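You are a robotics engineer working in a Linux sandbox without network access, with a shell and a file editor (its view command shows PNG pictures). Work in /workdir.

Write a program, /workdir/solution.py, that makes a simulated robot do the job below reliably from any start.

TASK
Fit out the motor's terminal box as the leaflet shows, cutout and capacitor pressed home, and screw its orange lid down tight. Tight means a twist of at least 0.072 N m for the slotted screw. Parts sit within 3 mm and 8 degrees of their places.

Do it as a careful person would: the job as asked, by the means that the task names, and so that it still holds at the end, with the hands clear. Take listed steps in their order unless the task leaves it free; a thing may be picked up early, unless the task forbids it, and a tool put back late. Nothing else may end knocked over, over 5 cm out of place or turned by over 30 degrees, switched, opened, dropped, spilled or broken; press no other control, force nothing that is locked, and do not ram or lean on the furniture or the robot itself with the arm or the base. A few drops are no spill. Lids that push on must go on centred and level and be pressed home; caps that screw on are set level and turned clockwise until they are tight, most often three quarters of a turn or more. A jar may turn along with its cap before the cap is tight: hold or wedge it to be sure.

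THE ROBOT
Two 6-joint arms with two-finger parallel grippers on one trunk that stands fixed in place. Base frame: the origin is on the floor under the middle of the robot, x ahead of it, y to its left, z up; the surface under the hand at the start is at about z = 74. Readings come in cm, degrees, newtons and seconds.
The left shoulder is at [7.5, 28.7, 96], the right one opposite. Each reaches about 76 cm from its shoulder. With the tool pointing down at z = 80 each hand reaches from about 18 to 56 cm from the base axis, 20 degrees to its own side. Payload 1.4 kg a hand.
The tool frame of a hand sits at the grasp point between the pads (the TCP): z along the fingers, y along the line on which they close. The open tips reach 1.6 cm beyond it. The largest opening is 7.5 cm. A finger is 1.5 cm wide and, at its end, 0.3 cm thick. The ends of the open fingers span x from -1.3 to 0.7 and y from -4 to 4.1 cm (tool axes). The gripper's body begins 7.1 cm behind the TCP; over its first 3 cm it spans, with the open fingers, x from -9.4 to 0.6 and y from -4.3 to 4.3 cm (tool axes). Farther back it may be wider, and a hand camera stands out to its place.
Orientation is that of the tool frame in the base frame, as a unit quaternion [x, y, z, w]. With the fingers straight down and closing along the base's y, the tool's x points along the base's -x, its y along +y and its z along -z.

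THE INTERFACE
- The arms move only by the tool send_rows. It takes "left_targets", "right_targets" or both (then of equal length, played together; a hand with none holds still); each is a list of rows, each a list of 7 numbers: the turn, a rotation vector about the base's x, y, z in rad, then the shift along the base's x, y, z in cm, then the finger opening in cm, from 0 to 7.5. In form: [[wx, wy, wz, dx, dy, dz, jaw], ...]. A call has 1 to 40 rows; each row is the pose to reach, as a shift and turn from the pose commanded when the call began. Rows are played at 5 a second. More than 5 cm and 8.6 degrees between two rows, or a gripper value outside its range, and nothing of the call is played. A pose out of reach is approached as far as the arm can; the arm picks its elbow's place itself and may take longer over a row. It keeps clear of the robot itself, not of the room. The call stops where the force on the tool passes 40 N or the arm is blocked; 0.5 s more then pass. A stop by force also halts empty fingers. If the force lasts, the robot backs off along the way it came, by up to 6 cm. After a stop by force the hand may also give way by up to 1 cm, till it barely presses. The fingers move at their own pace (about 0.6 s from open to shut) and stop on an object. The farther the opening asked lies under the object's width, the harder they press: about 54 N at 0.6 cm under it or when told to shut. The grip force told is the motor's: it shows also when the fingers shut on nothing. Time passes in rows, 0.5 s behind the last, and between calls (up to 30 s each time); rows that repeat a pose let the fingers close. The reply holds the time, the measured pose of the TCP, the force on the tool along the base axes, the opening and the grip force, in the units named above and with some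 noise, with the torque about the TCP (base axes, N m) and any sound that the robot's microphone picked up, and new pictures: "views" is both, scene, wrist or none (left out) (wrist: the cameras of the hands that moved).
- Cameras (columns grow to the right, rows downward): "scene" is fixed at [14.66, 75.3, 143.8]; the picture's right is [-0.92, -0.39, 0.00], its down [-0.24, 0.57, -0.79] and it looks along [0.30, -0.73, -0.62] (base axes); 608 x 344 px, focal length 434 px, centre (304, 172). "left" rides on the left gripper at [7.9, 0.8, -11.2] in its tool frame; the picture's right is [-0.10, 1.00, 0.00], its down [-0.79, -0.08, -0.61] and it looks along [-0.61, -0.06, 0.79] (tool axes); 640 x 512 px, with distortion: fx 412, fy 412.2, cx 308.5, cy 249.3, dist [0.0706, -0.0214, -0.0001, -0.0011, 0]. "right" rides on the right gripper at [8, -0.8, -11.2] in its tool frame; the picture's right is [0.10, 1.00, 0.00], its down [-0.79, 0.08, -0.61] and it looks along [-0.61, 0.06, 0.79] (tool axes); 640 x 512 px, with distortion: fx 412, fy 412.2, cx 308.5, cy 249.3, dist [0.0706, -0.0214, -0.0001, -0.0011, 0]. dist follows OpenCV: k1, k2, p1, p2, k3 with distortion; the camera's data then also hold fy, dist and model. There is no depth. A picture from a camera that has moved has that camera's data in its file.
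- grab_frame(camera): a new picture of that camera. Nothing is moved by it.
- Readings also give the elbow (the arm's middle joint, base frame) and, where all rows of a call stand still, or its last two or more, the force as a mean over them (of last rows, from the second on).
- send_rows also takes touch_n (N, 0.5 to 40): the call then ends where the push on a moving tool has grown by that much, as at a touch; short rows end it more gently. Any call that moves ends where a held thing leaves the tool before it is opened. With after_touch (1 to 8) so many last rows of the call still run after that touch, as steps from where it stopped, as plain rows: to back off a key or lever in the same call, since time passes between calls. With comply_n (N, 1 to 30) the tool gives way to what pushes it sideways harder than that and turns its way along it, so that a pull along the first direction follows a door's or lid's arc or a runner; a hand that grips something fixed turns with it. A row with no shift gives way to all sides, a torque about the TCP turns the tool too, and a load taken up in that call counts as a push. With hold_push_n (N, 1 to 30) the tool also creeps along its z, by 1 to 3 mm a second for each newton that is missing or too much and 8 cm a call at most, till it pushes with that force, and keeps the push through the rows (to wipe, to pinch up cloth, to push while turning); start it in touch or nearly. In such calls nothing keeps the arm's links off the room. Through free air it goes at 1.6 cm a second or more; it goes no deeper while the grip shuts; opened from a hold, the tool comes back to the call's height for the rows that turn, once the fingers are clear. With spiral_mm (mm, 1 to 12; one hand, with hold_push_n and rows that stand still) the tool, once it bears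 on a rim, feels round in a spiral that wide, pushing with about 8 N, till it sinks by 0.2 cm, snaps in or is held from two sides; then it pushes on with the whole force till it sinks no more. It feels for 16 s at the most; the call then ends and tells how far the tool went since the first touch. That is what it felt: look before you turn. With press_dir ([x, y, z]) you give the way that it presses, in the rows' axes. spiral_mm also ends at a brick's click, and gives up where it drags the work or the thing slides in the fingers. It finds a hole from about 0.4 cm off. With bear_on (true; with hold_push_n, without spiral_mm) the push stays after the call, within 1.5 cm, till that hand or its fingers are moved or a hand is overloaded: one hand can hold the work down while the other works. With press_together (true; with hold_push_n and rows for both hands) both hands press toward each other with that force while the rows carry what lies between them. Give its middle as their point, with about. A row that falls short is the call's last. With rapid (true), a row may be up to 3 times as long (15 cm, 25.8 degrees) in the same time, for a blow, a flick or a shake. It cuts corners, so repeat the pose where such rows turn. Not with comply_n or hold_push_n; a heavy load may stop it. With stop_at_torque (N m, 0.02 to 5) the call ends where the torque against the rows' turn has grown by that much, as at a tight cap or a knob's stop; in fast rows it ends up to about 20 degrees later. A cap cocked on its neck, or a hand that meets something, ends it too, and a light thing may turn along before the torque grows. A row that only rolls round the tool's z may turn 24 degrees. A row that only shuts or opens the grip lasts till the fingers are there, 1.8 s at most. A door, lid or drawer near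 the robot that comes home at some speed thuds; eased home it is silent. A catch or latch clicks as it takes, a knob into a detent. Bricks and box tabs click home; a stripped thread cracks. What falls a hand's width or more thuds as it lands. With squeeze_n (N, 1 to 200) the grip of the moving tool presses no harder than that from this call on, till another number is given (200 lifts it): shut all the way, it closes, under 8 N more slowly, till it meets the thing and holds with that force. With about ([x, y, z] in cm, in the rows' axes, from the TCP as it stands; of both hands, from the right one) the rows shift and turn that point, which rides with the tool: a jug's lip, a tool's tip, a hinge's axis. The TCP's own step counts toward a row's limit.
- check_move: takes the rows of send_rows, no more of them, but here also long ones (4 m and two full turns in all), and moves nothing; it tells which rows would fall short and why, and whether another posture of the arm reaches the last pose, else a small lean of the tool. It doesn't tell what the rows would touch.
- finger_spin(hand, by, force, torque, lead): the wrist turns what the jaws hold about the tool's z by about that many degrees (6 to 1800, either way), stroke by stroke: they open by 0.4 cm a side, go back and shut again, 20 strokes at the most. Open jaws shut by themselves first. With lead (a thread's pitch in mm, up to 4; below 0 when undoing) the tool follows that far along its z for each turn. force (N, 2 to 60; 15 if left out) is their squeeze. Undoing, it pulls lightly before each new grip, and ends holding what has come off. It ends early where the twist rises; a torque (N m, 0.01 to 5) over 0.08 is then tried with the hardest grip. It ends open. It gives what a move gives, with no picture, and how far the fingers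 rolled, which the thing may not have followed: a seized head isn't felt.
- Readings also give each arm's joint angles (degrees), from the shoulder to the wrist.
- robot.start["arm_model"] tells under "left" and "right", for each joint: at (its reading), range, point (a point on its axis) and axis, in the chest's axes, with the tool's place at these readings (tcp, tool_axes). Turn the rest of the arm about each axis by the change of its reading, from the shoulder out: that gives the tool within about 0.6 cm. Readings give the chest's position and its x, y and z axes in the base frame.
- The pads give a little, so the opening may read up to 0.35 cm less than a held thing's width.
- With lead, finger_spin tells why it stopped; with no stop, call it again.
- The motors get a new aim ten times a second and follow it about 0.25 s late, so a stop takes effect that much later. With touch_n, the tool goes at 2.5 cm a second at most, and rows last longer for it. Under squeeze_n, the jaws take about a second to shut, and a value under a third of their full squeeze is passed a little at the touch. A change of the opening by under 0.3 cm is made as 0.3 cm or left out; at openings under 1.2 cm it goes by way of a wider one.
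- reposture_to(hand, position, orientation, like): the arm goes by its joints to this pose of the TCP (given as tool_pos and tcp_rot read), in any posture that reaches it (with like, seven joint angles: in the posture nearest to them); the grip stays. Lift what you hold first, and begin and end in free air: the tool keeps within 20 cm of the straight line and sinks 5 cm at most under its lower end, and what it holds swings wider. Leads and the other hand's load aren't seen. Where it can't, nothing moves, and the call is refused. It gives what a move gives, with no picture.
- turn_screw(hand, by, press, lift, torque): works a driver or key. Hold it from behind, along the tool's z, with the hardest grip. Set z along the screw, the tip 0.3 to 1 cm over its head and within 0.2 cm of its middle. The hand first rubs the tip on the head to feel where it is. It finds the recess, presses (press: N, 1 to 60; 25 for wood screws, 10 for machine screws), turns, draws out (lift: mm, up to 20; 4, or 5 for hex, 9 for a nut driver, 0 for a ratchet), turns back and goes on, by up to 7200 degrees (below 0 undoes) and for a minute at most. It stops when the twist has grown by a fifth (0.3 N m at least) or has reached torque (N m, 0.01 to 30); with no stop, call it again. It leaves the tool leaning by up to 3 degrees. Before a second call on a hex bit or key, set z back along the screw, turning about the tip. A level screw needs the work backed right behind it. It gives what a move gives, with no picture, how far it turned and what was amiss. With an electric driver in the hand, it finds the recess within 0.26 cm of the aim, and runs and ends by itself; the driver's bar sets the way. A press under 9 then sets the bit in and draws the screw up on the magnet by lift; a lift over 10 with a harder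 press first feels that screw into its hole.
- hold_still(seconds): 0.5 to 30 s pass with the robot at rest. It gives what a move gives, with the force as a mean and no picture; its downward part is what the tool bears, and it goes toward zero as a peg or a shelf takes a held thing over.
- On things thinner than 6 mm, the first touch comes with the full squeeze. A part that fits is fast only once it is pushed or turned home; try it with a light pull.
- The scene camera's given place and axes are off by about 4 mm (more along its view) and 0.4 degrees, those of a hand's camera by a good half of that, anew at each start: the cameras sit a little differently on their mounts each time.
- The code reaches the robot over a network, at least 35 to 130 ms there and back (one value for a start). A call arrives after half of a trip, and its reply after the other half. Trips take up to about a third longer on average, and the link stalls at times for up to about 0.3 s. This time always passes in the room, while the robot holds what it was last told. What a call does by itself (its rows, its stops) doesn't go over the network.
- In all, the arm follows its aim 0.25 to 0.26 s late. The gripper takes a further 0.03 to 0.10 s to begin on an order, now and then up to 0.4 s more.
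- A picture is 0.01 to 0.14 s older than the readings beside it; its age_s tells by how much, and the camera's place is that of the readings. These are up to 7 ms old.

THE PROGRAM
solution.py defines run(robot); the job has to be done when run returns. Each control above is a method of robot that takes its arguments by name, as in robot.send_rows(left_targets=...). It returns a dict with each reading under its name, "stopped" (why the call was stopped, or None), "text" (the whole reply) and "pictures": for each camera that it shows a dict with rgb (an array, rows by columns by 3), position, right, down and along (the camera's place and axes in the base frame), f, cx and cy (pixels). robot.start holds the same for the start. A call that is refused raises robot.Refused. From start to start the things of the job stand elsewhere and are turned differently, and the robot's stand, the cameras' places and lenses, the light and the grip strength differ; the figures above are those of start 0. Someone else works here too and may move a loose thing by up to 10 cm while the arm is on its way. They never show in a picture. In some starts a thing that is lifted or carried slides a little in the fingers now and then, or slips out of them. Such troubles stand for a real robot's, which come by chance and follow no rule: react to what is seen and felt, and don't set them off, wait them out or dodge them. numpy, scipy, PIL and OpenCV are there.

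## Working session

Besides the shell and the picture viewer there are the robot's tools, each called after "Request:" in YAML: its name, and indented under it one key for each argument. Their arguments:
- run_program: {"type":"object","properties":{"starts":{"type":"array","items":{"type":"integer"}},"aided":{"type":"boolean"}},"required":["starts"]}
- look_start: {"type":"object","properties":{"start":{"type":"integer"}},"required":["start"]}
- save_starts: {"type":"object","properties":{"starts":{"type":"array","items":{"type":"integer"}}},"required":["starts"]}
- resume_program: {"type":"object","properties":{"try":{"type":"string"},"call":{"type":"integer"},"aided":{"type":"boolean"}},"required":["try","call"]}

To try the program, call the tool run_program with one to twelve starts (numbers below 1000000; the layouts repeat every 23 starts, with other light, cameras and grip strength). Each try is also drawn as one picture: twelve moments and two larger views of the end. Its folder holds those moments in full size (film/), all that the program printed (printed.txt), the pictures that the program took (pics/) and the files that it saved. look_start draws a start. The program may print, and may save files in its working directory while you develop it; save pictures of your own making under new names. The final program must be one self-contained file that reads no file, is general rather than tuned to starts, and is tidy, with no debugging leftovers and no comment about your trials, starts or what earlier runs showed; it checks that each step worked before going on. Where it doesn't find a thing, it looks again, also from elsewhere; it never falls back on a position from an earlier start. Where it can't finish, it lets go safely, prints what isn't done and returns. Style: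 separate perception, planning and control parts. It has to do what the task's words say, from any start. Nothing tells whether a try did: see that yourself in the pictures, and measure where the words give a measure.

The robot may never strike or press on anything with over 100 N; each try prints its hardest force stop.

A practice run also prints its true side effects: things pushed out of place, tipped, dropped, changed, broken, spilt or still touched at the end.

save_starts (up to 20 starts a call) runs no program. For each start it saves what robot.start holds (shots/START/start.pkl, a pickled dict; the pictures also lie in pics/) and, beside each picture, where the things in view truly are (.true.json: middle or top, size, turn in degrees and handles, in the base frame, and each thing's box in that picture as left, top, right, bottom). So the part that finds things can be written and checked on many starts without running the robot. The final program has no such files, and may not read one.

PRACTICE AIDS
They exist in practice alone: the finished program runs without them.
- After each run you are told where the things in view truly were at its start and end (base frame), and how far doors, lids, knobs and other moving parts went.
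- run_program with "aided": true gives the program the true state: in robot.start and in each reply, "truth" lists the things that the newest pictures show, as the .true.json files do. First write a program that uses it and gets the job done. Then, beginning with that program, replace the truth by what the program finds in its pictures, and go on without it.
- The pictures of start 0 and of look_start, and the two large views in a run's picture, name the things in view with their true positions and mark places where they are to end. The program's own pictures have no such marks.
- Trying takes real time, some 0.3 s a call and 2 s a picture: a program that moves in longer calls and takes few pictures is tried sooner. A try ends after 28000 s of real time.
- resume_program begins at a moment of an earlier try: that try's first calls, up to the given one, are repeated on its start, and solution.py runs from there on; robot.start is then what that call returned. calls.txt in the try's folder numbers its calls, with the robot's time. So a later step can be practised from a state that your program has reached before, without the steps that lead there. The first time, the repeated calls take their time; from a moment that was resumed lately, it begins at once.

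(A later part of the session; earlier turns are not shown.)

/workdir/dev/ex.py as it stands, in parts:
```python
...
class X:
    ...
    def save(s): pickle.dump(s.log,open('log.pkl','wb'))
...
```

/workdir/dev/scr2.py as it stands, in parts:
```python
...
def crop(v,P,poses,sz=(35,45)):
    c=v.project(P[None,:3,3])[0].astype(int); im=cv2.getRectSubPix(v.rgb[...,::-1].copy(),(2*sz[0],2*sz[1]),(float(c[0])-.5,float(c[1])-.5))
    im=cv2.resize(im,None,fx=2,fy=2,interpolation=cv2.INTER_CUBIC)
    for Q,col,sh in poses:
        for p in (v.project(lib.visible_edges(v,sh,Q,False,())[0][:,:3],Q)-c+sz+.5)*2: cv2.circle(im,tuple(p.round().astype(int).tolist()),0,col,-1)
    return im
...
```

```bash
cd /workdir; cat src/80_steps.py; tail -30 runs/093_start219/calls.txt | cut -c1-330
```

```text
class Job(Fitter):
    """The leaflet's steps, each tried till it is seen to have worked."""

    def __init__(self, robot):
        super().__init__(robot)
        self.holes = [frame(pos=hole + LID_PLATE * Z) for hole in HOLES]

    def persist(self, step, tries=10):
        """Does a step, and starts it over after any trouble that may be mended."""
        for attempt in range(tries):
            try:
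                if attempt:
                    self.recover()
                return step()
            except Trouble as trouble:
                if isinstance(trouble, Missing) or attempt == tries - 1:
                    raise
                print(f"Trying again: {trouble}.")
            finally:
                if self.clutter:
                    self.clutter.slack = 0.0

    def look_over(self):
        self.persist(self.survey, 3)
        self.map_bench(list(PARTS) + [SCREW] * (len(self.holes) - 1))

    def bring(self, part, seats):
        """Fetches a part, if need be by way of other places on the bench, and sets it into one of the seats."""
        goals = self.goals(part, seats)
        for _ in range(6):
            thing = self.locate(part)
            move = self.next_move(thing, goals)
            if move.stroke is not None:
                self.rake(thing, move)
                continue
            self.pick(thing, move)
            station = self.target(move, goals)
            if station and move.final:
                self.insert(station)
                return
            self.put_down(station)
        raise Trouble(f"the {part.name} does not get any nearer to its place")

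    def sightings_of(self, place, distance, count=3, near=None, **wishes):
        """Pictures of a place in the box's frame from several sides, each with the site fitted to it. If a hand
        is near a site and looks down on the place, its picture comes first."""
        views = []
        if near and unit((near.hand.pose @ near.hand.mount)[:3, 3] - apply(self.box, [place])[0])[2] > 0.6:
            with contextlib.suppress(Trouble):
                yield near.sight(), near
        for _ in range(count):
            views.append(self.look_at(apply(self.box, [place])[0], distance, views, **wishes))
            site = Site(self, self.hands[views[-1].hand])
            with contextlib.suppress(Trouble):
                yield site.fit_to(views[-1]), site

    def seated(self, part, site, seat):
        """How far a part is from its seat, or None if it isn't there. Pictures that show it near its seat have to
        outnumber those that show it well away."""
        votes, tolerance = 0, {CAPACITOR: (0.3, 0.8, 0.45), SCREW: (0.45, 0.45, 0.6)}.get(part, (0.3, 0.3, 0.45))
        for view, site in self.sightings_of(seat[:3, 3], 18, 4, site):
            pose = find_seated(view, part, site.pose @ seat, site.screens())
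            if pose is not None:
                offset = (inverse(site.pose) @ pose - seat)[:3, 3]
                miss = np.linalg.norm(offset / tolerance)
                votes += int(miss < 1) - int(miss > 1.5)
                if votes > 0:
                    return offset
        return None

    def install(self, part, seats):
        """Sets a part into one of the seats, unless it has dropped into one in a try that went wrong. Returns
        the seat and how far the part is from it."""
        for fresh in (False, True):
            if fresh:
                self.bring(part, seats)
            if self.aimed:
                site, seat = self.aimed[0], self.aimed[1] @ shift(z=SCREW_STANDS * (part is SCREW))
                offset = self.seated(part, site if fresh else None, seat)
                self.aimed = None
                if offset is not None:
                    self.placed.append((part, seat))
                    return seat, offset
        self.lost.append(self.box[:3, 3])
        raise Trouble(f"the {part.name} is not in its place")

    def fit(self, part):
        seat, offset = self.persist(functools.partial(self.install, part, part.seats))
        off_centre = itertools.chain([abs(offset[1]) > 0.15], itertools.repeat(True))

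        def home():
            return not SEATINGS[part].snaps or any(hand.snapped for hand in self.hands.values())

        def press():
            if not home() and part is CAPACITOR and next(off_centre):
                self.centre_capacitor(seat)
            if not home():
                self.press_home(part, seat)
            if not home():
                raise Trouble(f"the {part.name} has not snapped home")

        self.persist(press, 4)

    def lid_offset(self):
        """The lid's pose in the box's frame, seen from the side; None if no picture shows it on the box."""
        views = []
        for _ in range(4):
            views.append(self.look_at(self.box[:3, 3] - Z, 22, views, self.box[:3, 0], 72, apply(self.box, WALLS.points)))
            offset = lid_on_box(views[-1], self.box)
            if offset is not None:
                return offset
        return None

    def cover(self):
        """Puts the lid on, and lifts and sets it again till its holes are over the box's."""
        aim = np.eye(4)
        for count in range(6):
            self.bring(LID, [aim @ seat for seat in LID.seats])
            self.aimed = None
            self.placed.append((LID, np.eye(4)))
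            offset = self.lid_offset()
            if offset is not None and abs(offset[1, 3]) < LID_PLAY + 0.02 * count and offset[2, 3] < LID_LIP / 2:
                self.lid_slip = offset[1, 3]
                self.holes = [shift(y=-self.lid_slip) @ hole for hole in self.holes]
                return
            self.placed.pop()
            self.loose.append(Thing(LID, 0, self.box))
            self.loose[-1].pose = self.box @ (np.eye(4) if offset is None else offset)
            aim = aim if offset is None or abs(offset[1, 3]) > 0.25 else shift(y=-0.7 * offset[1, 3]) @ aim
        raise Trouble("the lid does not sit squarely on the box")

    def screw_in(self, hole):
        """The entry of the screw that stands in a hole, among the placed parts; or None."""
        return next((p for p in self.placed if p[0] is SCREW and np.allclose(hole[:2, 3], p[1][:2, 3])), None)

    def start_screw(self, holes):
        """Stands a screw in whichever of these holes is free and easiest."""
        seats = [hole @ turn for hole in holes if not self.screw_in(hole) for turn in SCREW.seats]
        self.persist(functools.partial(self.install, SCREW, seats), 12)

    def screw_height(self, hole):
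        """How high a screw's head stands over the lid, seen from the side; None if no picture shows it."""
        for view, site in self.sightings_of(hole[:3, 3], 15, along=self.box[:3, 1], steepest=65):
            height = head_height(view, site.pose @ hole, site.screens())
            if height is not None:
                return height
        return None

    def tighten(self, hole):
        """Turns the screw in a hole till it is felt to be tight, and looks that it is down if it wasn't before."""
        screw, seat = self.screw_in(hole), hole @ shift(z=SCREW_SEATED)
        down = np.allclose(screw[1], seat)
        others = self.placed = [entry for entry in self.placed if entry is not screw]
        try:
            plan = plan_strokes([self.space(hand) for hand in self.usable], (self.box @ hole)[:3, 3], 40 if down else 195)
            if plan is None:
                raise Missing("the screw cannot be reached for turning")
            hand = self.hands[plan[0]]
            self.travel(hand, hand.arm.solve(shift(z=STROKE_LIFT + 1) @ plan[1][0]), STROKE_OPENING)
            tight = Driver(Site(self, hand), inverse(self.box) @ plan[1]).tighten(0 if down else SCREW_TURN)
            hand.reach(shift(z=1.5) @ hand.pose)
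            height = SCREW_SEATED if down else self.screw_height(hole)
        finally:
            self.placed = others + [screw]
        if not tight or height is None or height > SCREW_SEATED + 0.15:
            raise Trouble("a screw is not yet tight on the lid")
        self.placed = others + [(SCREW, seat)]

    def screw_down(self, hole):
        """Tightens the screw in a hole. If that fails and it turns out not to be there, it is set anew."""
        for last in (False, False, True):
            if not self.screw_in(hole):
                self.start_screw([hole])
            try:
                return self.persist(functools.partial(self.tighten, hole), 2)
            except Trouble as trouble:
                if last or isinstance(trouble, Missing):
                    raise
            self.recover()
            screw = self.screw_in(hole)
            self.placed = [entry for entry in self.placed if entry is not screw]
            if self.seated(SCREW, None, screw[1]) is None:
                self.lost.append((self.box @ hole)[:3, 3])
            else:
                self.placed.append(screw)

    def steps(self):
        """Each step's name, the step, and whether the later ones depend on it. The screws are tightened crosswise,
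        and all once more at the end, as they may settle while the others are done up."""
        yield "look over the bench", self.look_over, True
        for part in FITTINGS:
            yield f"fit the {part.name}", functools.partial(self.fit, part), True
        yield "put the lid on", functools.partial(self.persist, self.cover), True
        for number in range(len(self.holes)):
            yield f"set screw {number + 1}", functools.partial(self.start_screw, self.holes), False
        for number in (0, 3, 1, 2) + (2, 0, 1, 3):
            yield f"tighten the screw in hole {number + 1}", functools.partial(self.screw_down, self.holes[number]), False

    def withdraw(self):
        """Sets down what a hand still holds and takes both arms away from the work."""
        for step in (self.recover, *(functools.partial(self.park, hand) for hand in self.hands.values())):
            try:
                self.persist(step, 3)
            except Exception as trouble:
                print(f"While withdrawing: {trouble}.")


def run(robot):
    job, done, blocked = Job(robot), {}, False
    for name, step, needed in job.steps():
        done[name] = False
        try:
            if not blocked:
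                step()
                done[name] = True
        except Exception as trouble:
            print(f"Could not {name}: {trouble}.")
            job.withdraw()
            blocked = needed or job.load is not None
    job.withdraw()
    undone = [name for name in done if not done[name]]
    print("Not done: " + "; ".join(undone) + "." if undone else "The box is fitted out and its lid is screwed down.")
2393 4801.1 s reposture_to
2394 4802.8 s send_rows
2395 4803.6 s reposture_to
2396 4804.7 s send_rows
2397 4805.7 s send_rows
2398 4807.7 s send_rows
2399 4811.4 s send_rows
2400 4811.5 s grab_frame
2401 4813.0 s send_rows
2402 4814.2 s send_rows
2403 4815.1 s send_rows
2404 4818.9 s send_rows
2405 4819.0 s grab_frame
2406 4820.5 s send_rows
2407 4821.6 s send_rows
2408 4822.6 s send_rows
2409 4826.4 s send_rows
2410 4826.4 s grab_frame
2411 4828.0 s send_rows
2412 4829.2 s send_rows
2413 4830.2 s send_rows
2414 4833.9 s send_rows
2415 4834.0 s grab_frame
2416 4835.8 s send_rows
2417 4836.5 s reposture_to
2418 4837.9 s send_rows
2419 4838.9 s send_rows
2420 4840.4 s send_rows
2421 4845.0 s send_rows
2422 4847.6 s send_rows
```

```bash
cd /workdir; python - <<'E'
from PIL import Image
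im=Image.open('runs/093_start213/film.png')
tiles=[(0,0),(0,200),(320,200),(640,200),(960,200),(0,400)]
out=Image.new('RGB',(1500,1000))
for k,(x,y) in enumerate(tiles):
    t=im.crop((x+195,y+10,x+320,y+135)).resize((500,500),Image.LANCZOS)
    out.paste(t,((k%3)*500,(k//3)*500))
out.save('tmp/z213.png')
E
python - <<'E'
import re
L=[l.split() for l in open('/workdir/runs/093_start219/calls.txt')]
L=[l for l in L if l and l[0].isdigit()]
prev=None;s=''
for l in L:
    t=float(l[1])
    if t>4380:
        s+=f"{ {'send_rows':'s','grab_frame':'G','reposture_to':'R'}[l[3]] }{t-prev:.1f} "
        if l[3]=='reposture_to': s+=f'[{t:.0f}]\n'
    prev=t
print(s)
E
```

```text
s1.5 R0.8 [4382]
s2.0 R0.8 [4385]
s1.1 s1.0 s2.1 s3.8 G0.1 s1.7 s1.2 s0.9 s3.8 G0.1 s1.4 s1.2 s0.9 s3.8 G0.0 s1.5 s1.6 R0.7 [4412]
s1.8 R0.7 [4414]
s1.2 s1.0 s1.9 s3.8 G0.1 s1.4 s1.1 s1.0 s3.8 G0.0 s1.7 R0.7 [4432]
s1.4 s0.9 s2.1 s1.1 s4.4 G0.1 s2.4 s4.6 s0.9 G0.1 s4.3 G0.0 s1.6 s1.1 s1.0 s3.8 G0.0 s1.6 s1.2 R0.7 [4465]
s1.2 s0.9 s1.4 s3.8 G0.0 s1.5 s1.2 s0.9 s3.8 G0.1 s1.4 s1.2 s1.0 s3.7 G0.1 s1.5 s1.2 s1.0 s3.8 G0.0 s1.4 s1.9 R0.7 [4499]
s1.9 R0.8 [4502]
s1.4 s1.1 s2.4 s3.8 G0.0 s1.5 s1.2 s0.9 s3.8 G0.0 s1.5 s1.5 R0.7 [4522]
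s1.2 s0.9 s1.4 s3.8 G0.0 s1.6 s1.4 R0.8 [4533]
s1.2 s0.9 s1.5 s3.8 G0.0 s1.5 s1.1 s1.0 s3.7 G0.1 s1.3 s1.2 s0.9 s3.8 G0.1 s1.7 s1.2 s0.9 s3.8 G0.0 s1.8 s1.8 R0.8 [4567]
s1.8 R0.7 [4569]
s1.2 s1.0 s2.1 s3.8 G0.0 s1.8 s1.2 s0.9 s3.8 G0.0 s1.6 s1.2 s0.9 s3.8 G0.0 s1.6 R0.8 [4595]
s1.4 s1.0 s2.1 s1.0 s1.9 G0.1 s4.3 G0.1 s1.6 s1.1 s1.0 s3.8 G0.0 s1.6 s1.1 s1.0 s3.8 G0.0 s1.5 s1.4 R0.8 [4626]
s1.8 R0.8 [4628]
s1.1 s1.0 s1.9 s3.8 G0.1 s1.7 s1.2 s0.9 s3.8 G0.0 s1.5 s1.1 s1.0 s3.8 G0.0 s1.6 s1.2 s0.9 s3.8 G0.0 s1.6 s1.2 s1.0 s3.7 G0.1 s1.5 s1.1 s1.0 s3.8 G0.0 s1.5 s1.2 s1.0 s3.7 G0.1 s1.5 s1.5 R0.8 [4685]
s1.2 s0.9 s1.4 s3.8 G0.0 s1.6 s1.1 s1.0 s3.8 G0.0 s1.5 s1.2 s0.9 s3.8 G0.0 s1.5 s1.4 R0.8 [4711]
s1.9 R0.8 [4714]
s1.1 s1.0 s2.0 s3.7 G0.1 s1.4 s1.3 R0.7 [4725]
s1.2 s1.0 s1.3 s3.8 G0.0 s1.5 s1.1 s1.0 s3.8 G0.0 s1.5 s1.1 s1.0 s3.8 G0.0 s1.6 s1.1 s1.0 s3.8 G0.0 s1.5 s1.5 R0.8 [4758]
s1.8 R0.8 [4761]
s1.1 s1.0 s2.0 s3.8 G0.0 s1.6 s1.2 s0.9 s3.8 G0.1 s1.6 s1.1 s1.0 s3.7 G0.1 s1.5 s1.5 R0.7 [4788]
s1.3 R0.8 [4790]
s1.1 s1.0 s1.8 s3.7 G0.1 s1.5 s1.6 R0.7 [4801]
s1.7 R0.8 [4804]
s1.1 s1.0 s2.0 s3.7 G0.1 s1.5 s1.2 s0.9 s3.8 G0.1 s1.5 s1.1 s1.0 s3.8 G0.0 s1.6 s1.2 s1.0 s3.7 G0.1 s1.8 R0.7 [4836]
s1.4 s1.0 s1.5 s4.6 s2.6 
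```

View /workdir/tmp/z213.png

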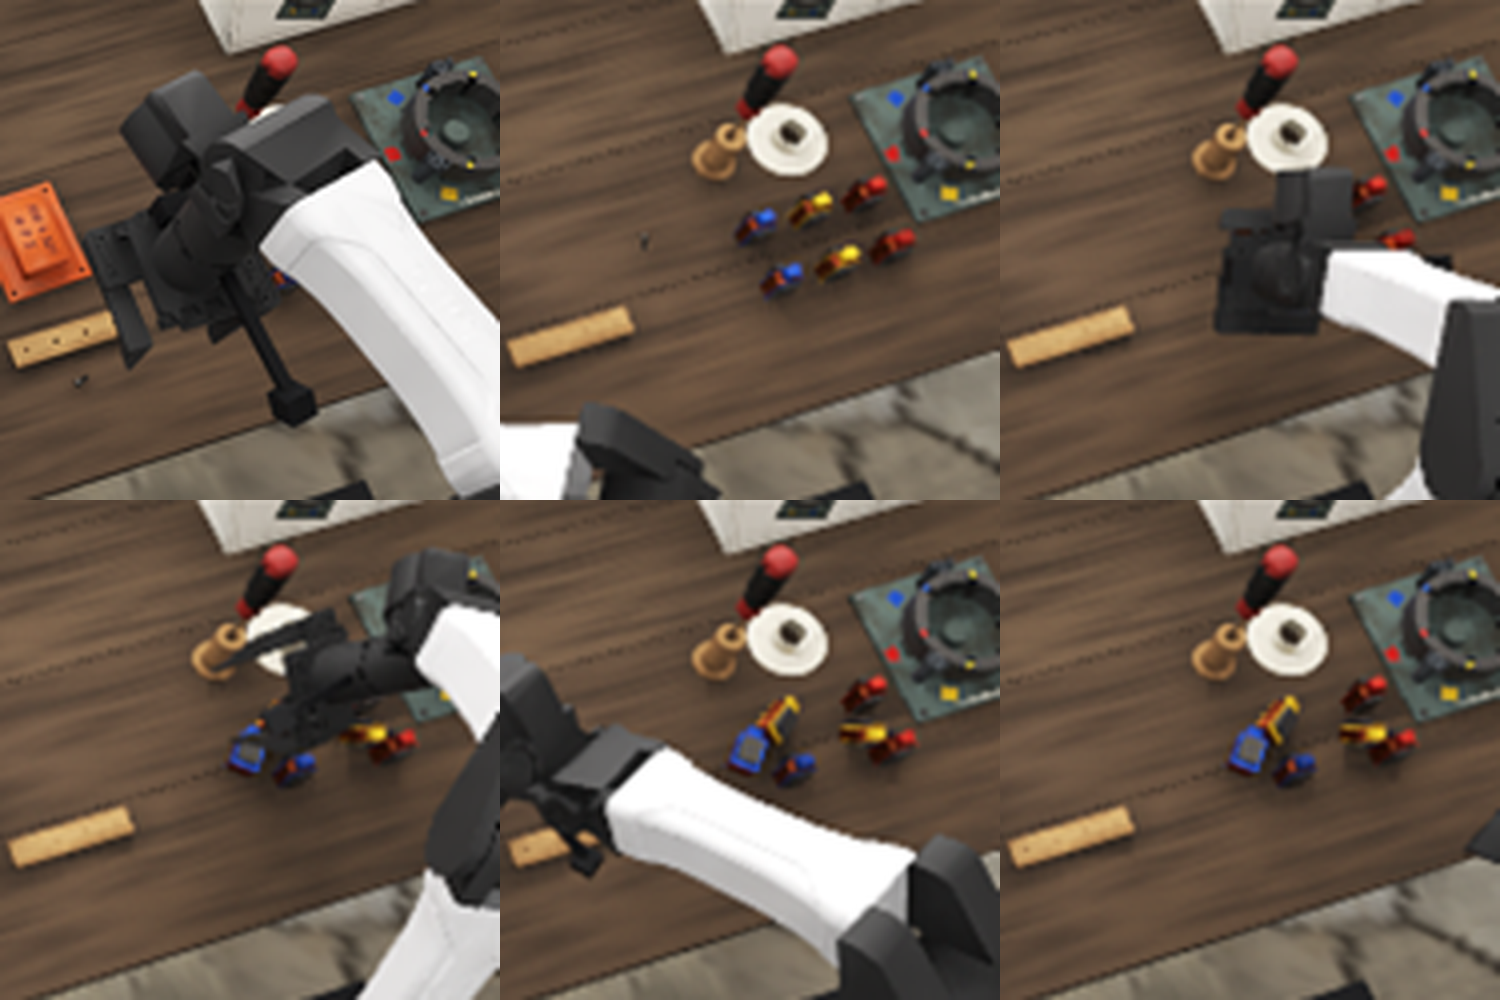

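View /workdir/runs/093_start219/film.png

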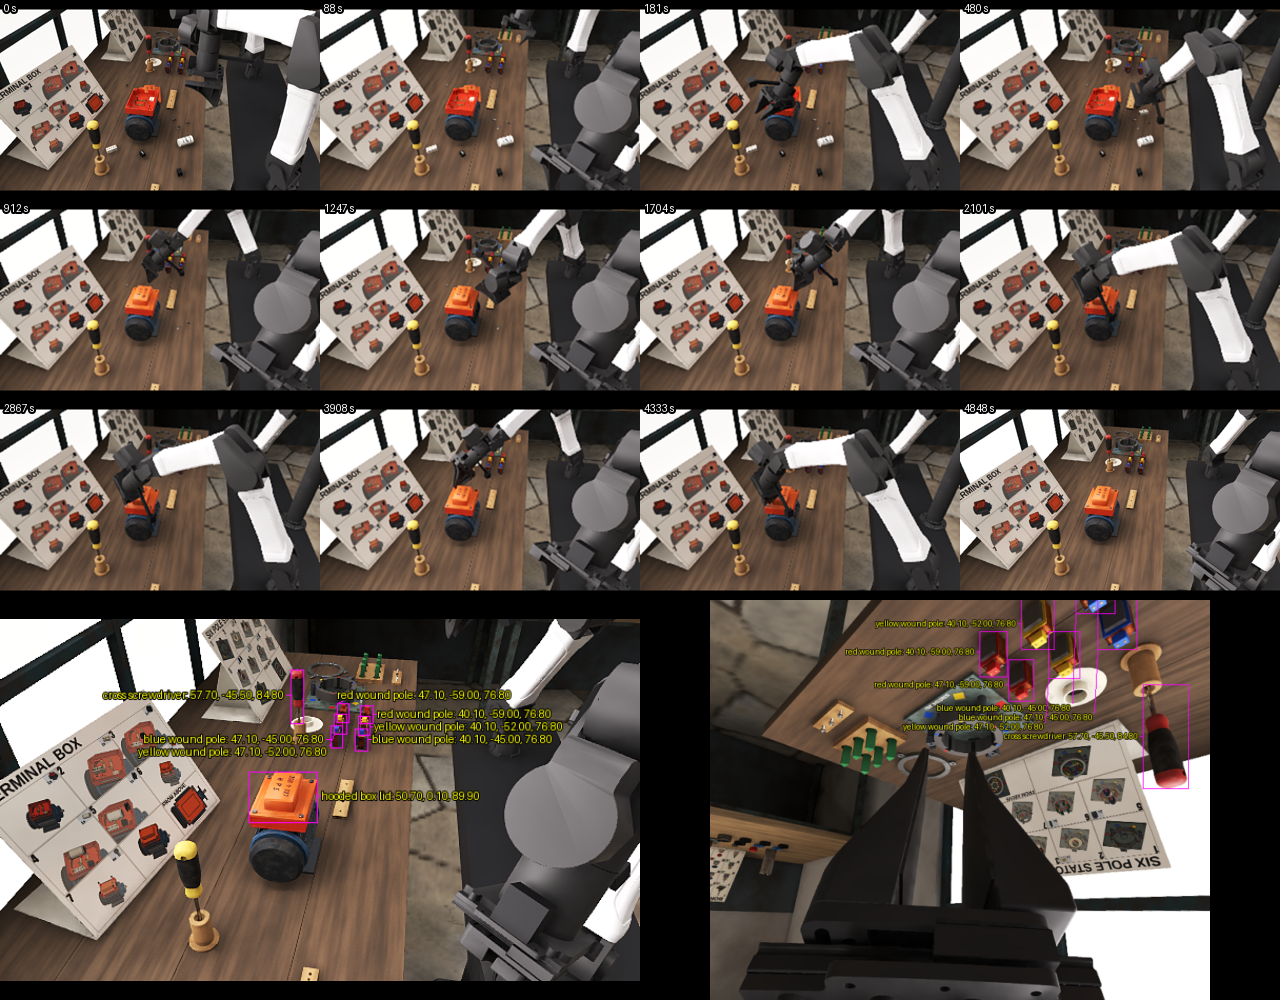

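```bash
cd /workdir; sed -n 1,330p src/40_planning.py
```

```text
# ======================================================================================
# Planning: what is in the way, free paths, viewpoints, grasps and regrasps.
# ======================================================================================

FAR, BENCH_SPARE, BENCH_RISE, RAKE_RISE = 4.0, 1.2, 2.5, 1.2
STROKE_OPENING, STROKE_LIFT, STROKE_STEP, FORK = 1.8, 1.5, 5, 0.55
JOINT_REACH = np.array([40.0, 40.0, 35.0, 22.0, 16.0, 10.0])


class Obstacle:
    """A cuboid whose edges along its z may be rounded, as far as to a cylinder."""

    def __init__(self, pose, half, rounding=0.0):
        self.pose, self.half, self.rounding = pose, np.array(half, float), rounding
        self.extent = np.abs(pose[:3, :3]) @ self.half

    def distance(self, points):
        out = np.abs((points - self.pose[:3, 3]) @ self.pose[:3, :3]) - self.half
        section = out[:, :2] + self.rounding
        side = np.linalg.norm(np.maximum(section, 0), axis=1) + np.minimum(section.max(1), 0) - self.rounding
        return np.hypot(np.maximum(side, 0), np.maximum(out[:, 2], 0)) + np.minimum(np.maximum(side, out[:, 2]), 0)


def bounds(pose, points):
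    low, high = np.min(points, 0), np.max(points, 0)
    return Obstacle(pose @ frame(pos=(low + high) / 2), (high - low) / 2)


def part_obstacles(part, pose):
    if part is CAPACITOR:
        return [Obstacle(pose @ frame(rx(90), (0, -0.2, 0)), (1.5, 1.5, 3.1), 1.5)]
    return [bounds(pose, solid) for solid in part.shape.solids] if part is LID else [bounds(pose, part.shape.points)]


def motor_obstacles(box, slack):
    def barrel(y0, y1, radius):
        return Obstacle(box @ frame(rx(90), (0, (y0 + y1) / 2, -8.3)), (radius, radius, (y1 - y0) / 2), radius)

    things = [barrel(-7, 7, 5.7 - slack), barrel(7, 10, 5.0 - slack), barrel(-9.6, -7, 3.6), barrel(-11.8, -9, 0.8)]
    things += [bounds(box, MOTOR_FOOT)] + [bounds(box, s) for s in BOX.solids]
    things += [Obstacle(box @ shift(x, y, -1.2), (0.6, 0.6, 1.2), 0.6) for x, y, _ in HOLES]
    things += [bounds(box, cuboid(-0.9, 0.9, -1.1, 1.1, -0.6, 0) + SOCKET)]
    for side in (-1, 1):
        things += [bounds(box, cuboid(x - 0.25, x + 0.25, side, side * 1.8, 0, 2.1) + CLIPS) for x in (-1.65, 1.65)]
    return things


DECK = bounds(np.eye(4), np.vstack([PLATFORM.points - 0.3, PLATFORM.points + 0.3]))
STAND = [DECK, Obstacle(shift(-3, 0, 130), (4, 4, 42), 4), Obstacle(shift(5, 0, 60), (9, 9, 27), 9)]
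ARM_RADII = np.array([3.9, 3.3, 4.5, 4, 4, 4.5, 5, 5, 4, 4, 4])


def ball_grid(xs, ys, z, radius):
    return [(x, y, z, radius) for x in xs for y in ys]


def hand_balls(name, opening):
    """Spheres (x, y, z, radius) in the tool's frame that stand for the fingers, the gripper and its camera."""
    sections, balls = np.vstack([FINGER, FINGER_ROOT[1:]])[::-1], []
    for z in (1.37, 1.0, 0.55, 0.0, -0.7, -1.5, -2.4, -3.5, -4.8, -6.2):
        back, front, thick = (np.interp(z, sections[:, 0], sections[:, k]) for k in (1, 2, 3))
        count = int(np.ceil((front - back - thick) / max(0.45, 0.9 * thick))) + 1
        xs = np.linspace(back + thick / 2, front - thick / 2, count)
        balls += ball_grid(xs, np.array([-1, 1]) * (opening + thick) / 2, z, thick / 2 * (1 if z > -1 else 1.25))
    balls += ball_grid(np.linspace(-8.3, -0.5, 4), np.linspace(-3.3, 3.3, 4), -8.5, 1.9)
    camera = CAMERA_MOUNT[name][:3, 3] - CAMERA_MOUNT[name][:3, 2]
    balls += [(*camera, 2.4), (-4.4, 0, -12.5, 3.7), (-4.4, 0, -16.6, 4.0)]
    return np.array(balls + ball_grid((0.8, 2.8, 4.8), (camera[1] / 2,), -12.0, 1.1))


def carried_balls(part, grip):
    axes = [np.linspace(a, b, int((b - a) / 1.6) + 2) for a, b in zip(part.low, part.high)]
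    points = np.stack(np.meshgrid(*axes), -1).reshape(-1, 3)
    return np.c_[apply(grip, points), np.full(len(points), 0.1)]


def place_balls(arm, postures, balls):
    """Centres and radii of the hand's spheres and then the arm's, for an array of postures."""
    tool, axes, joints = arm.chain(postures)
    shoulder, elbow, pitch, wrist = (joints[:, k] for k in (1, 2, 3, 4))
    links = [wrist + 6.0 * axes[:, 4], wrist + 3.5 * axes[:, 4]]
    links += [pitch + t * (elbow - pitch) for t in (0, 0.2, 0.4, 0.6, 0.8, 1)]
    links += [shoulder + t * (elbow - shoulder) for t in (0.7, 0.45, 0.2)]
    return np.concatenate([apply(tool, balls[:, :3]), np.stack(links, 1)], 1), np.r_[balls[:, 3], ARM_RADII]


def arm_obstacles(arm, posture, opening):
    """An arm at rest, for the other one to keep away from."""
    tool, _, joints = arm.chain(posture)
    things = [bounds(tool, cuboid(-9.4, 1, -3 - opening / 2, 3 + opening / 2, -20, TIP_Z))]
    things += [bounds(tool, cuboid(0, 11, -3, 3, -14.5, -9.5))]
    for a, b in zip(joints[1:4], joints[2:5]):
        turn = Rotation.align_vectors([b - a], [Z])[0].as_matrix()
        things.append(Obstacle(frame(turn, (a + b) / 2), (5.5, 5.5, np.linalg.norm(b - a) / 2 + 5), 5.5))
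    return things


class Space:
    """The room in which one arm may move, with the tool's poses at which it has missed a part before."""

    def __init__(self, arm, obstacles, floor=TABLE_Z, misses=()):
        self.arm, self.name, self.obstacles, self.floor = arm, arm.name, STAND + list(obstacles), floor
        self.misses = misses

    def distance(self, points, reach):
        """How far points are from the nearest obstacle, where that is less than reach."""
        gap = np.full(len(points), float(reach))
        low, high = points.min(0) - reach, points.max(0) + reach
        for thing in self.obstacles:
            centre = thing.pose[:3, 3]
            if np.all(centre + thing.extent > low) and np.all(centre - thing.extent < high):
                near = np.flatnonzero(np.abs(points[:, 2] - centre[2]) < thing.extent[2] + reach)
                near = near[np.all(np.abs(points[near, :2] - centre[:2]) < thing.extent[:2] + reach, 1)]
                gap[near] = np.minimum(gap[near], thing.distance(points[near]))
        return gap

    def gaps(self, postures, balls):
        """The clearance of each of the hand's spheres, then of the arm's, for each posture."""
        centres, radii = place_balls(self.arm, postures, balls)
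        gap = self.distance(centres.reshape(-1, 3), FAR + 5).reshape(centres.shape[:2])
        gap = np.minimum(gap, centres[..., 2] - self.floor)
        hand = slice(0, len(balls))
        for own in (centres[:, -1:], centres[:, -2:-1], centres[:, -3:-2], self.arm.base - 2 * Z):
            gap[:, hand] = np.minimum(gap[:, hand], np.linalg.norm(centres[:, hand] - own, axis=2) - 5.5)
        return np.minimum(gap - radii, FAR)[:, :-1]

    def clearance(self, postures, balls):
        return self.gaps(np.atleast_2d(postures), balls).min(1)

    def strain(self, postures):
        """A cost that grows towards the joints' limits and a straight elbow; infinite beyond them."""
        room = self.arm.room(postures)
        bend = np.degrees(postures[..., 2] - JOINT_LOW[2])
        cost = (np.maximum(11 - room, 0) / 6) ** 2 + (np.maximum(26 - bend, 0) / 15) ** 2 + (np.maximum(17 - bend, 0) / 7) ** 2
        return np.where(room > 3, cost, np.inf)

    def work_cost(self, tools, opening, touch=0.1, penalty=np.inf):
        """The cost of working at these tool poses. Only the fingertips may come as close as touch; whatever comes
        too close adds the penalty."""
        postures = self.arm.solve(tools)
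        cost = self.strain(postures)
        for miss in self.misses:
            cost += 1.2 * (np.linalg.norm((tools - miss)[:, :3, 3], axis=1) < 3.5) * (angle_between(tools, miss) < 15)
        open_ = np.flatnonzero(np.isfinite(cost))
        if len(open_):
            balls = hand_balls(self.name, opening)
            need = np.r_[np.interp(balls[:, 2], (-7, -2, 0.5), (0.6, 0.3, touch)), np.ones(len(ARM_RADII) - 1)]
            spare = (self.gaps(postures[open_], balls) - need) / (need + 0.3 - touch)
            least = spare.min(1)
            cost[open_] += 1.5 * np.maximum(1 - least, 0) ** 2 + np.where(least > 0, 0, penalty)
        return cost

    def in_view(self, tools, point):
        """Whether the hand's camera has a free line of sight to a point from these tool poses."""
        cameras = (tools @ CAMERA_MOUNT[self.name])[:, None, :3, 3]
        way = cameras + np.linspace(0.2, 0.9, 8)[:, None] * (point - cameras)
        return self.distance(way.reshape(-1, 3), 1).reshape(len(tools), -1).min(1) > 0.3


def resampled(path, step):
    """Postures at even steps along a path, with its two ends."""
    way = np.r_[0, np.cumsum(np.linalg.norm(np.diff(path, axis=0) * JOINT_REACH, axis=1))]
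    at = np.linspace(0, way[-1], int(way[-1] / step) + 2)
    return np.stack([np.interp(at, way, angles) for angles in np.transpose(path)], 1)


def between(a, b):
    return resampled([a, b], 1.5)[1:]


class Route:
    """The search for postures from start to goal that keep a margin, except near these two."""

    def __init__(self, space, start, goal, balls, margin, rng):
        self.space, self.balls, self.margin, self.rng = space, balls, margin, rng
        self.ends = np.array([start, goal])
        self.at_ends = space.clearance(self.ends, balls) - 0.15

    def free_count(self, steps):
        """How many of these postures are free before the first that is not."""
        away = np.linalg.norm((steps[:, None] - self.ends) * JOINT_REACH, axis=2)
        need = np.minimum(self.margin, (self.at_ends + 0.06 * self.margin * away).min(1))
        for begin in range(0, len(steps), 12):
            blocked = self.space.clearance(steps[begin : begin + 12], self.balls) < need[begin : begin + 12]
            if blocked.any():
                return begin + blocked.argmax()
        return len(steps)

    def grow(self, tree, target):
        """Extends a tree of paths towards a posture; returns the share of the way that it got."""
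        path = min(tree, key=lambda p: np.linalg.norm((p[-1] - target) * JOINT_REACH))
        steps = between(path[-1], target)
        count = self.free_count(steps)
        if count:
            tree.append(np.vstack([path, steps if count == len(steps) else steps[: count * 2 // 3 + 1]]))
        return count / len(steps)

    def straightened(self, path):
        """A path with as few detours of any joint as random short cuts leave."""
        for _ in range(80):
            i, j = np.sort(np.clip(self.rng.integers(-5, len(path) + 5, 2), 0, len(path) - 1))
            joints = self.rng.random(6) < self.rng.choice([0.3, 0.7, 1.0])
            if j - i > 2 and joints.any():
                cut = resampled(np.where(joints, np.linspace(path[i], path[j], j - i + 1), path[i : j + 1]), 1.5)
                if self.free_count(cut) == len(cut):
                    path = np.vstack([path[:i], cut, path[j + 1 :]])
        return path

    def find(self, rounds):
        trees = [[end[None]] for end in self.ends]
        if self.grow(trees[0], self.ends[1]) == 1:
            return self.ends
        low, high = self.space.arm.limits()
        low, high = np.minimum(low + 0.07, self.ends.min(0)), np.maximum(high - 0.07, self.ends.max(0))
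        for k in range(rounds):
            own, other, spread = trees[k % 2], trees[1 - k % 2], self.rng.choice([0.15, 0.4, 0.9])
            target = np.clip(self.ends[k % 2] + self.rng.normal(0, spread, 6) - (0, spread, 0, 0, 0, 0), low, high)
            if self.grow(own, target) > 0 and self.grow(other, own[-1][-1]) == 1:
                return resampled(self.straightened(np.vstack([trees[0][-1], trees[1][-1][-2::-1]])), 2.8)
        return None


def way_out(space, posture, balls, later):
    """Postures on a straight way up or back from one that is close to things, to where the later spheres have room."""
    tool, best = space.arm.forward(posture), (space.clearance(posture, later)[0] + 0.1, posture[None])
    for way in (Z, unit(Z - tool[:3, 2]), -tool[:3, 2]) * bool(best[0] < 2.3):
        line = np.vstack([posture, space.arm.solve(frame(pos=np.outer(np.arange(1, 6), way)) @ tool)])
        smooth = (np.abs(np.diff(line, axis=0)).max(1) < 0.25) & (space.arm.room(line[1:]) > 2)
        for last in 1 + np.flatnonzero(np.cumprod(smooth & (np.diff(space.clearance(line, balls)) > -0.1))):
            best = max(best, (min(space.clearance(line[last], later)[0], 2.5) - 0.03 * last, line[: last + 1]), key=first)
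    return best[1]


def plan_path(space, start, goal, balls, rng):
    """Postures that lead to a goal, closely spaced near things so that the arm goes slowly there; or None."""
    for margin, rounds in ((3.0, 120), (1.8, 250), (0.9, 400)):
        path = Route(space, start, goal, balls, margin, rng).find(rounds)
        if path is not None:
            legs = [resampled(path[k : k + 2], 1.2)[1:] for k in range(len(path) - 1)]
            return np.vstack([leg[np.r_[space.clearance(leg, balls)[:-1] < 1.8, True]] for leg in legs])
    return None


Grasps = collections.namedtuple("Grasps", "tool width cost")


@functools.lru_cache(maxsize=None)
def all_grasps(part):
    """All ways to hold a part: the tool's pose in the part's frame, the width and a cost for each."""
    tools, widths, costs = [], [], []
    for rank, (axis, width, centres) in enumerate(part.holds):
        across = unit(np.cross(axis, X if axis[1] else Y))
        for side in (axis, -axis):
            turns = np.array([np.cross(side, across), side, across]).T @ ry(np.arange(0, 360, 5))
            for off_centre, centre in enumerate(centres):
                for shallow, (x, z) in enumerate(part.pads):
                    tools.append(frame(turns, centre - turns @ (x, 0, z)))
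                    widths += [width] * len(turns)
                    costs += [0.3 * rank + 0.4 * shallow + 0.6 * (off_centre > 0)] * len(turns)
    return Grasps(np.vstack(tools), np.array(widths), np.array(costs))


def lean_of(tools):
    return np.degrees(np.arccos(np.clip(-tools[..., 2, 2], -1, 1)))


def lean_cost(tools):
    """Upright tools are preferred, and those whose camera looks down on the work."""
    lean = lean_of(tools)
    sight = np.degrees(np.arccos(np.clip(0.5 * tools[..., 2, 0] - 0.866 * tools[..., 2, 2], -1, 1)))
    return np.where(lean < 66, (lean / 40) ** 2 + (sight / 65) ** 4, np.inf)


class Station:
    """A pose at which a part is taken or left, with the jaws' spare opening, the height to come from, how near
    the fingertips may come to things, and the station at which the part comes to rest once it is let go. At a
    delicate one, the tool should not lean far, and its camera should look down on the part. Beyond some reach,
    the arm is too soft for fine work."""

    def __init__(self, pose, spare, rise, touch=0.1, delicate=False, reach=np.inf):
        self.pose, self.spare, self.rise, self.touch, self.delicate = pose, spare, rise, touch, delicate
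        self.reach, self.settles = reach, self

    def rough_costs(self, space, grasps):
        tools = self.pose @ grasps.tool
        cost = lean_cost(tools) + self.delicate * (0.8 * np.maximum(lean_of(tools) - 44, 0) + 2.5 * (tools[:, 2, 0] < 0))
        cost += 0.3 * max(np.linalg.norm((self.pose[:3, 3] - space.arm.base)[:2]) - self.reach, 0)
        open_ = np.flatnonzero(np.isfinite(cost))
        cost[open_] += space.strain(space.arm.solve(tools[open_]))
        if DECK.distance(self.pose[None, :3, 3])[0] < 16:
            cameras = (shift(z=self.rise) @ tools @ CAMERA_MOUNT[space.name])[:, :3, 3]
            for share in np.linspace(0.2, 0.9, 8):
                cost[DECK.distance(cameras + share * (self.pose[:3, 3] - cameras)) < 0.6] = np.inf
        return cost

    def costs(self, space, grasps, wanted):
        """The cost of each wanted grasp here, with the straight way up from it."""
        cost = np.where(wanted, self.rough_costs(space, grasps), np.inf)
        for width in np.unique(grasps.width):
            opening = min(width + self.spare, FULL_OPENING)
            for height, weight in ((0, 1.0), (self.rise, 0.3), (self.rise / 3, 0.0)):
                open_ = np.flatnonzero(np.isfinite(cost) & (grasps.width == width))
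                more = space.work_cost(shift(z=height) @ self.pose @ grasps.tool[open_], opening, self.touch)
                cost[open_] += np.where(np.isfinite(more), weight * np.minimum(more, 99), np.inf)
        return cost


def on_bench(part, pose):
    touch, reach = (-0.05, 49) if part is SCREW else (0.15, np.inf)
    return Station(pose, BENCH_SPARE, BENCH_RISE, touch, reach=reach)


def bench_stops(part, rests, space, clutter, box, count=4):
    """Stations at free places of the bench, in every direction that fits: some that are easy to reach for each
    arm, and some for both. A part that has to be turned over may also be let go while it still leans."""
    steps, core = np.arange(-38, 39), min(part.radius, part.high[0] + 1.0)
    places = np.array([(x, y, 0) for x in steps for y in steps]) + (*box[:2, 3], TABLE_Z + 0.5)
    places = places[clutter.bare_around(places, max(int(core), 4))]
    room = space.distance(places, 20) - core
    left, right = (np.abs(np.linalg.norm((places - base)[:, :2], axis=1) - 36) for base in ARM_BASE.values())
    merit = np.where(room > 1.0, 3 * np.sqrt(room.clip(0, 10)), -np.inf) - 0.8 * np.maximum(9 - clutter.inland(places), 0)
    ways = [(rest, twin) for rest in rests for twin in ((0, 180) if part.yaw_range(rest) > 180 and rest else (0,))]
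    poses, body = [], carried_balls(part, np.eye(4))[:, :3]
    for effort in [np.maximum(left, right), left, right] * count:
        if np.isfinite(merit).any():
            place = places[np.argmax(merit - 0.3 * effort)]
            merit[np.linalg.norm(places - place, axis=1) < 6] = -np.inf
            poses += [part.resting(rest, place, yaw) @ frame(rz(twin)) for yaw in range(0, 360, 30) for rest, twin in ways]
```

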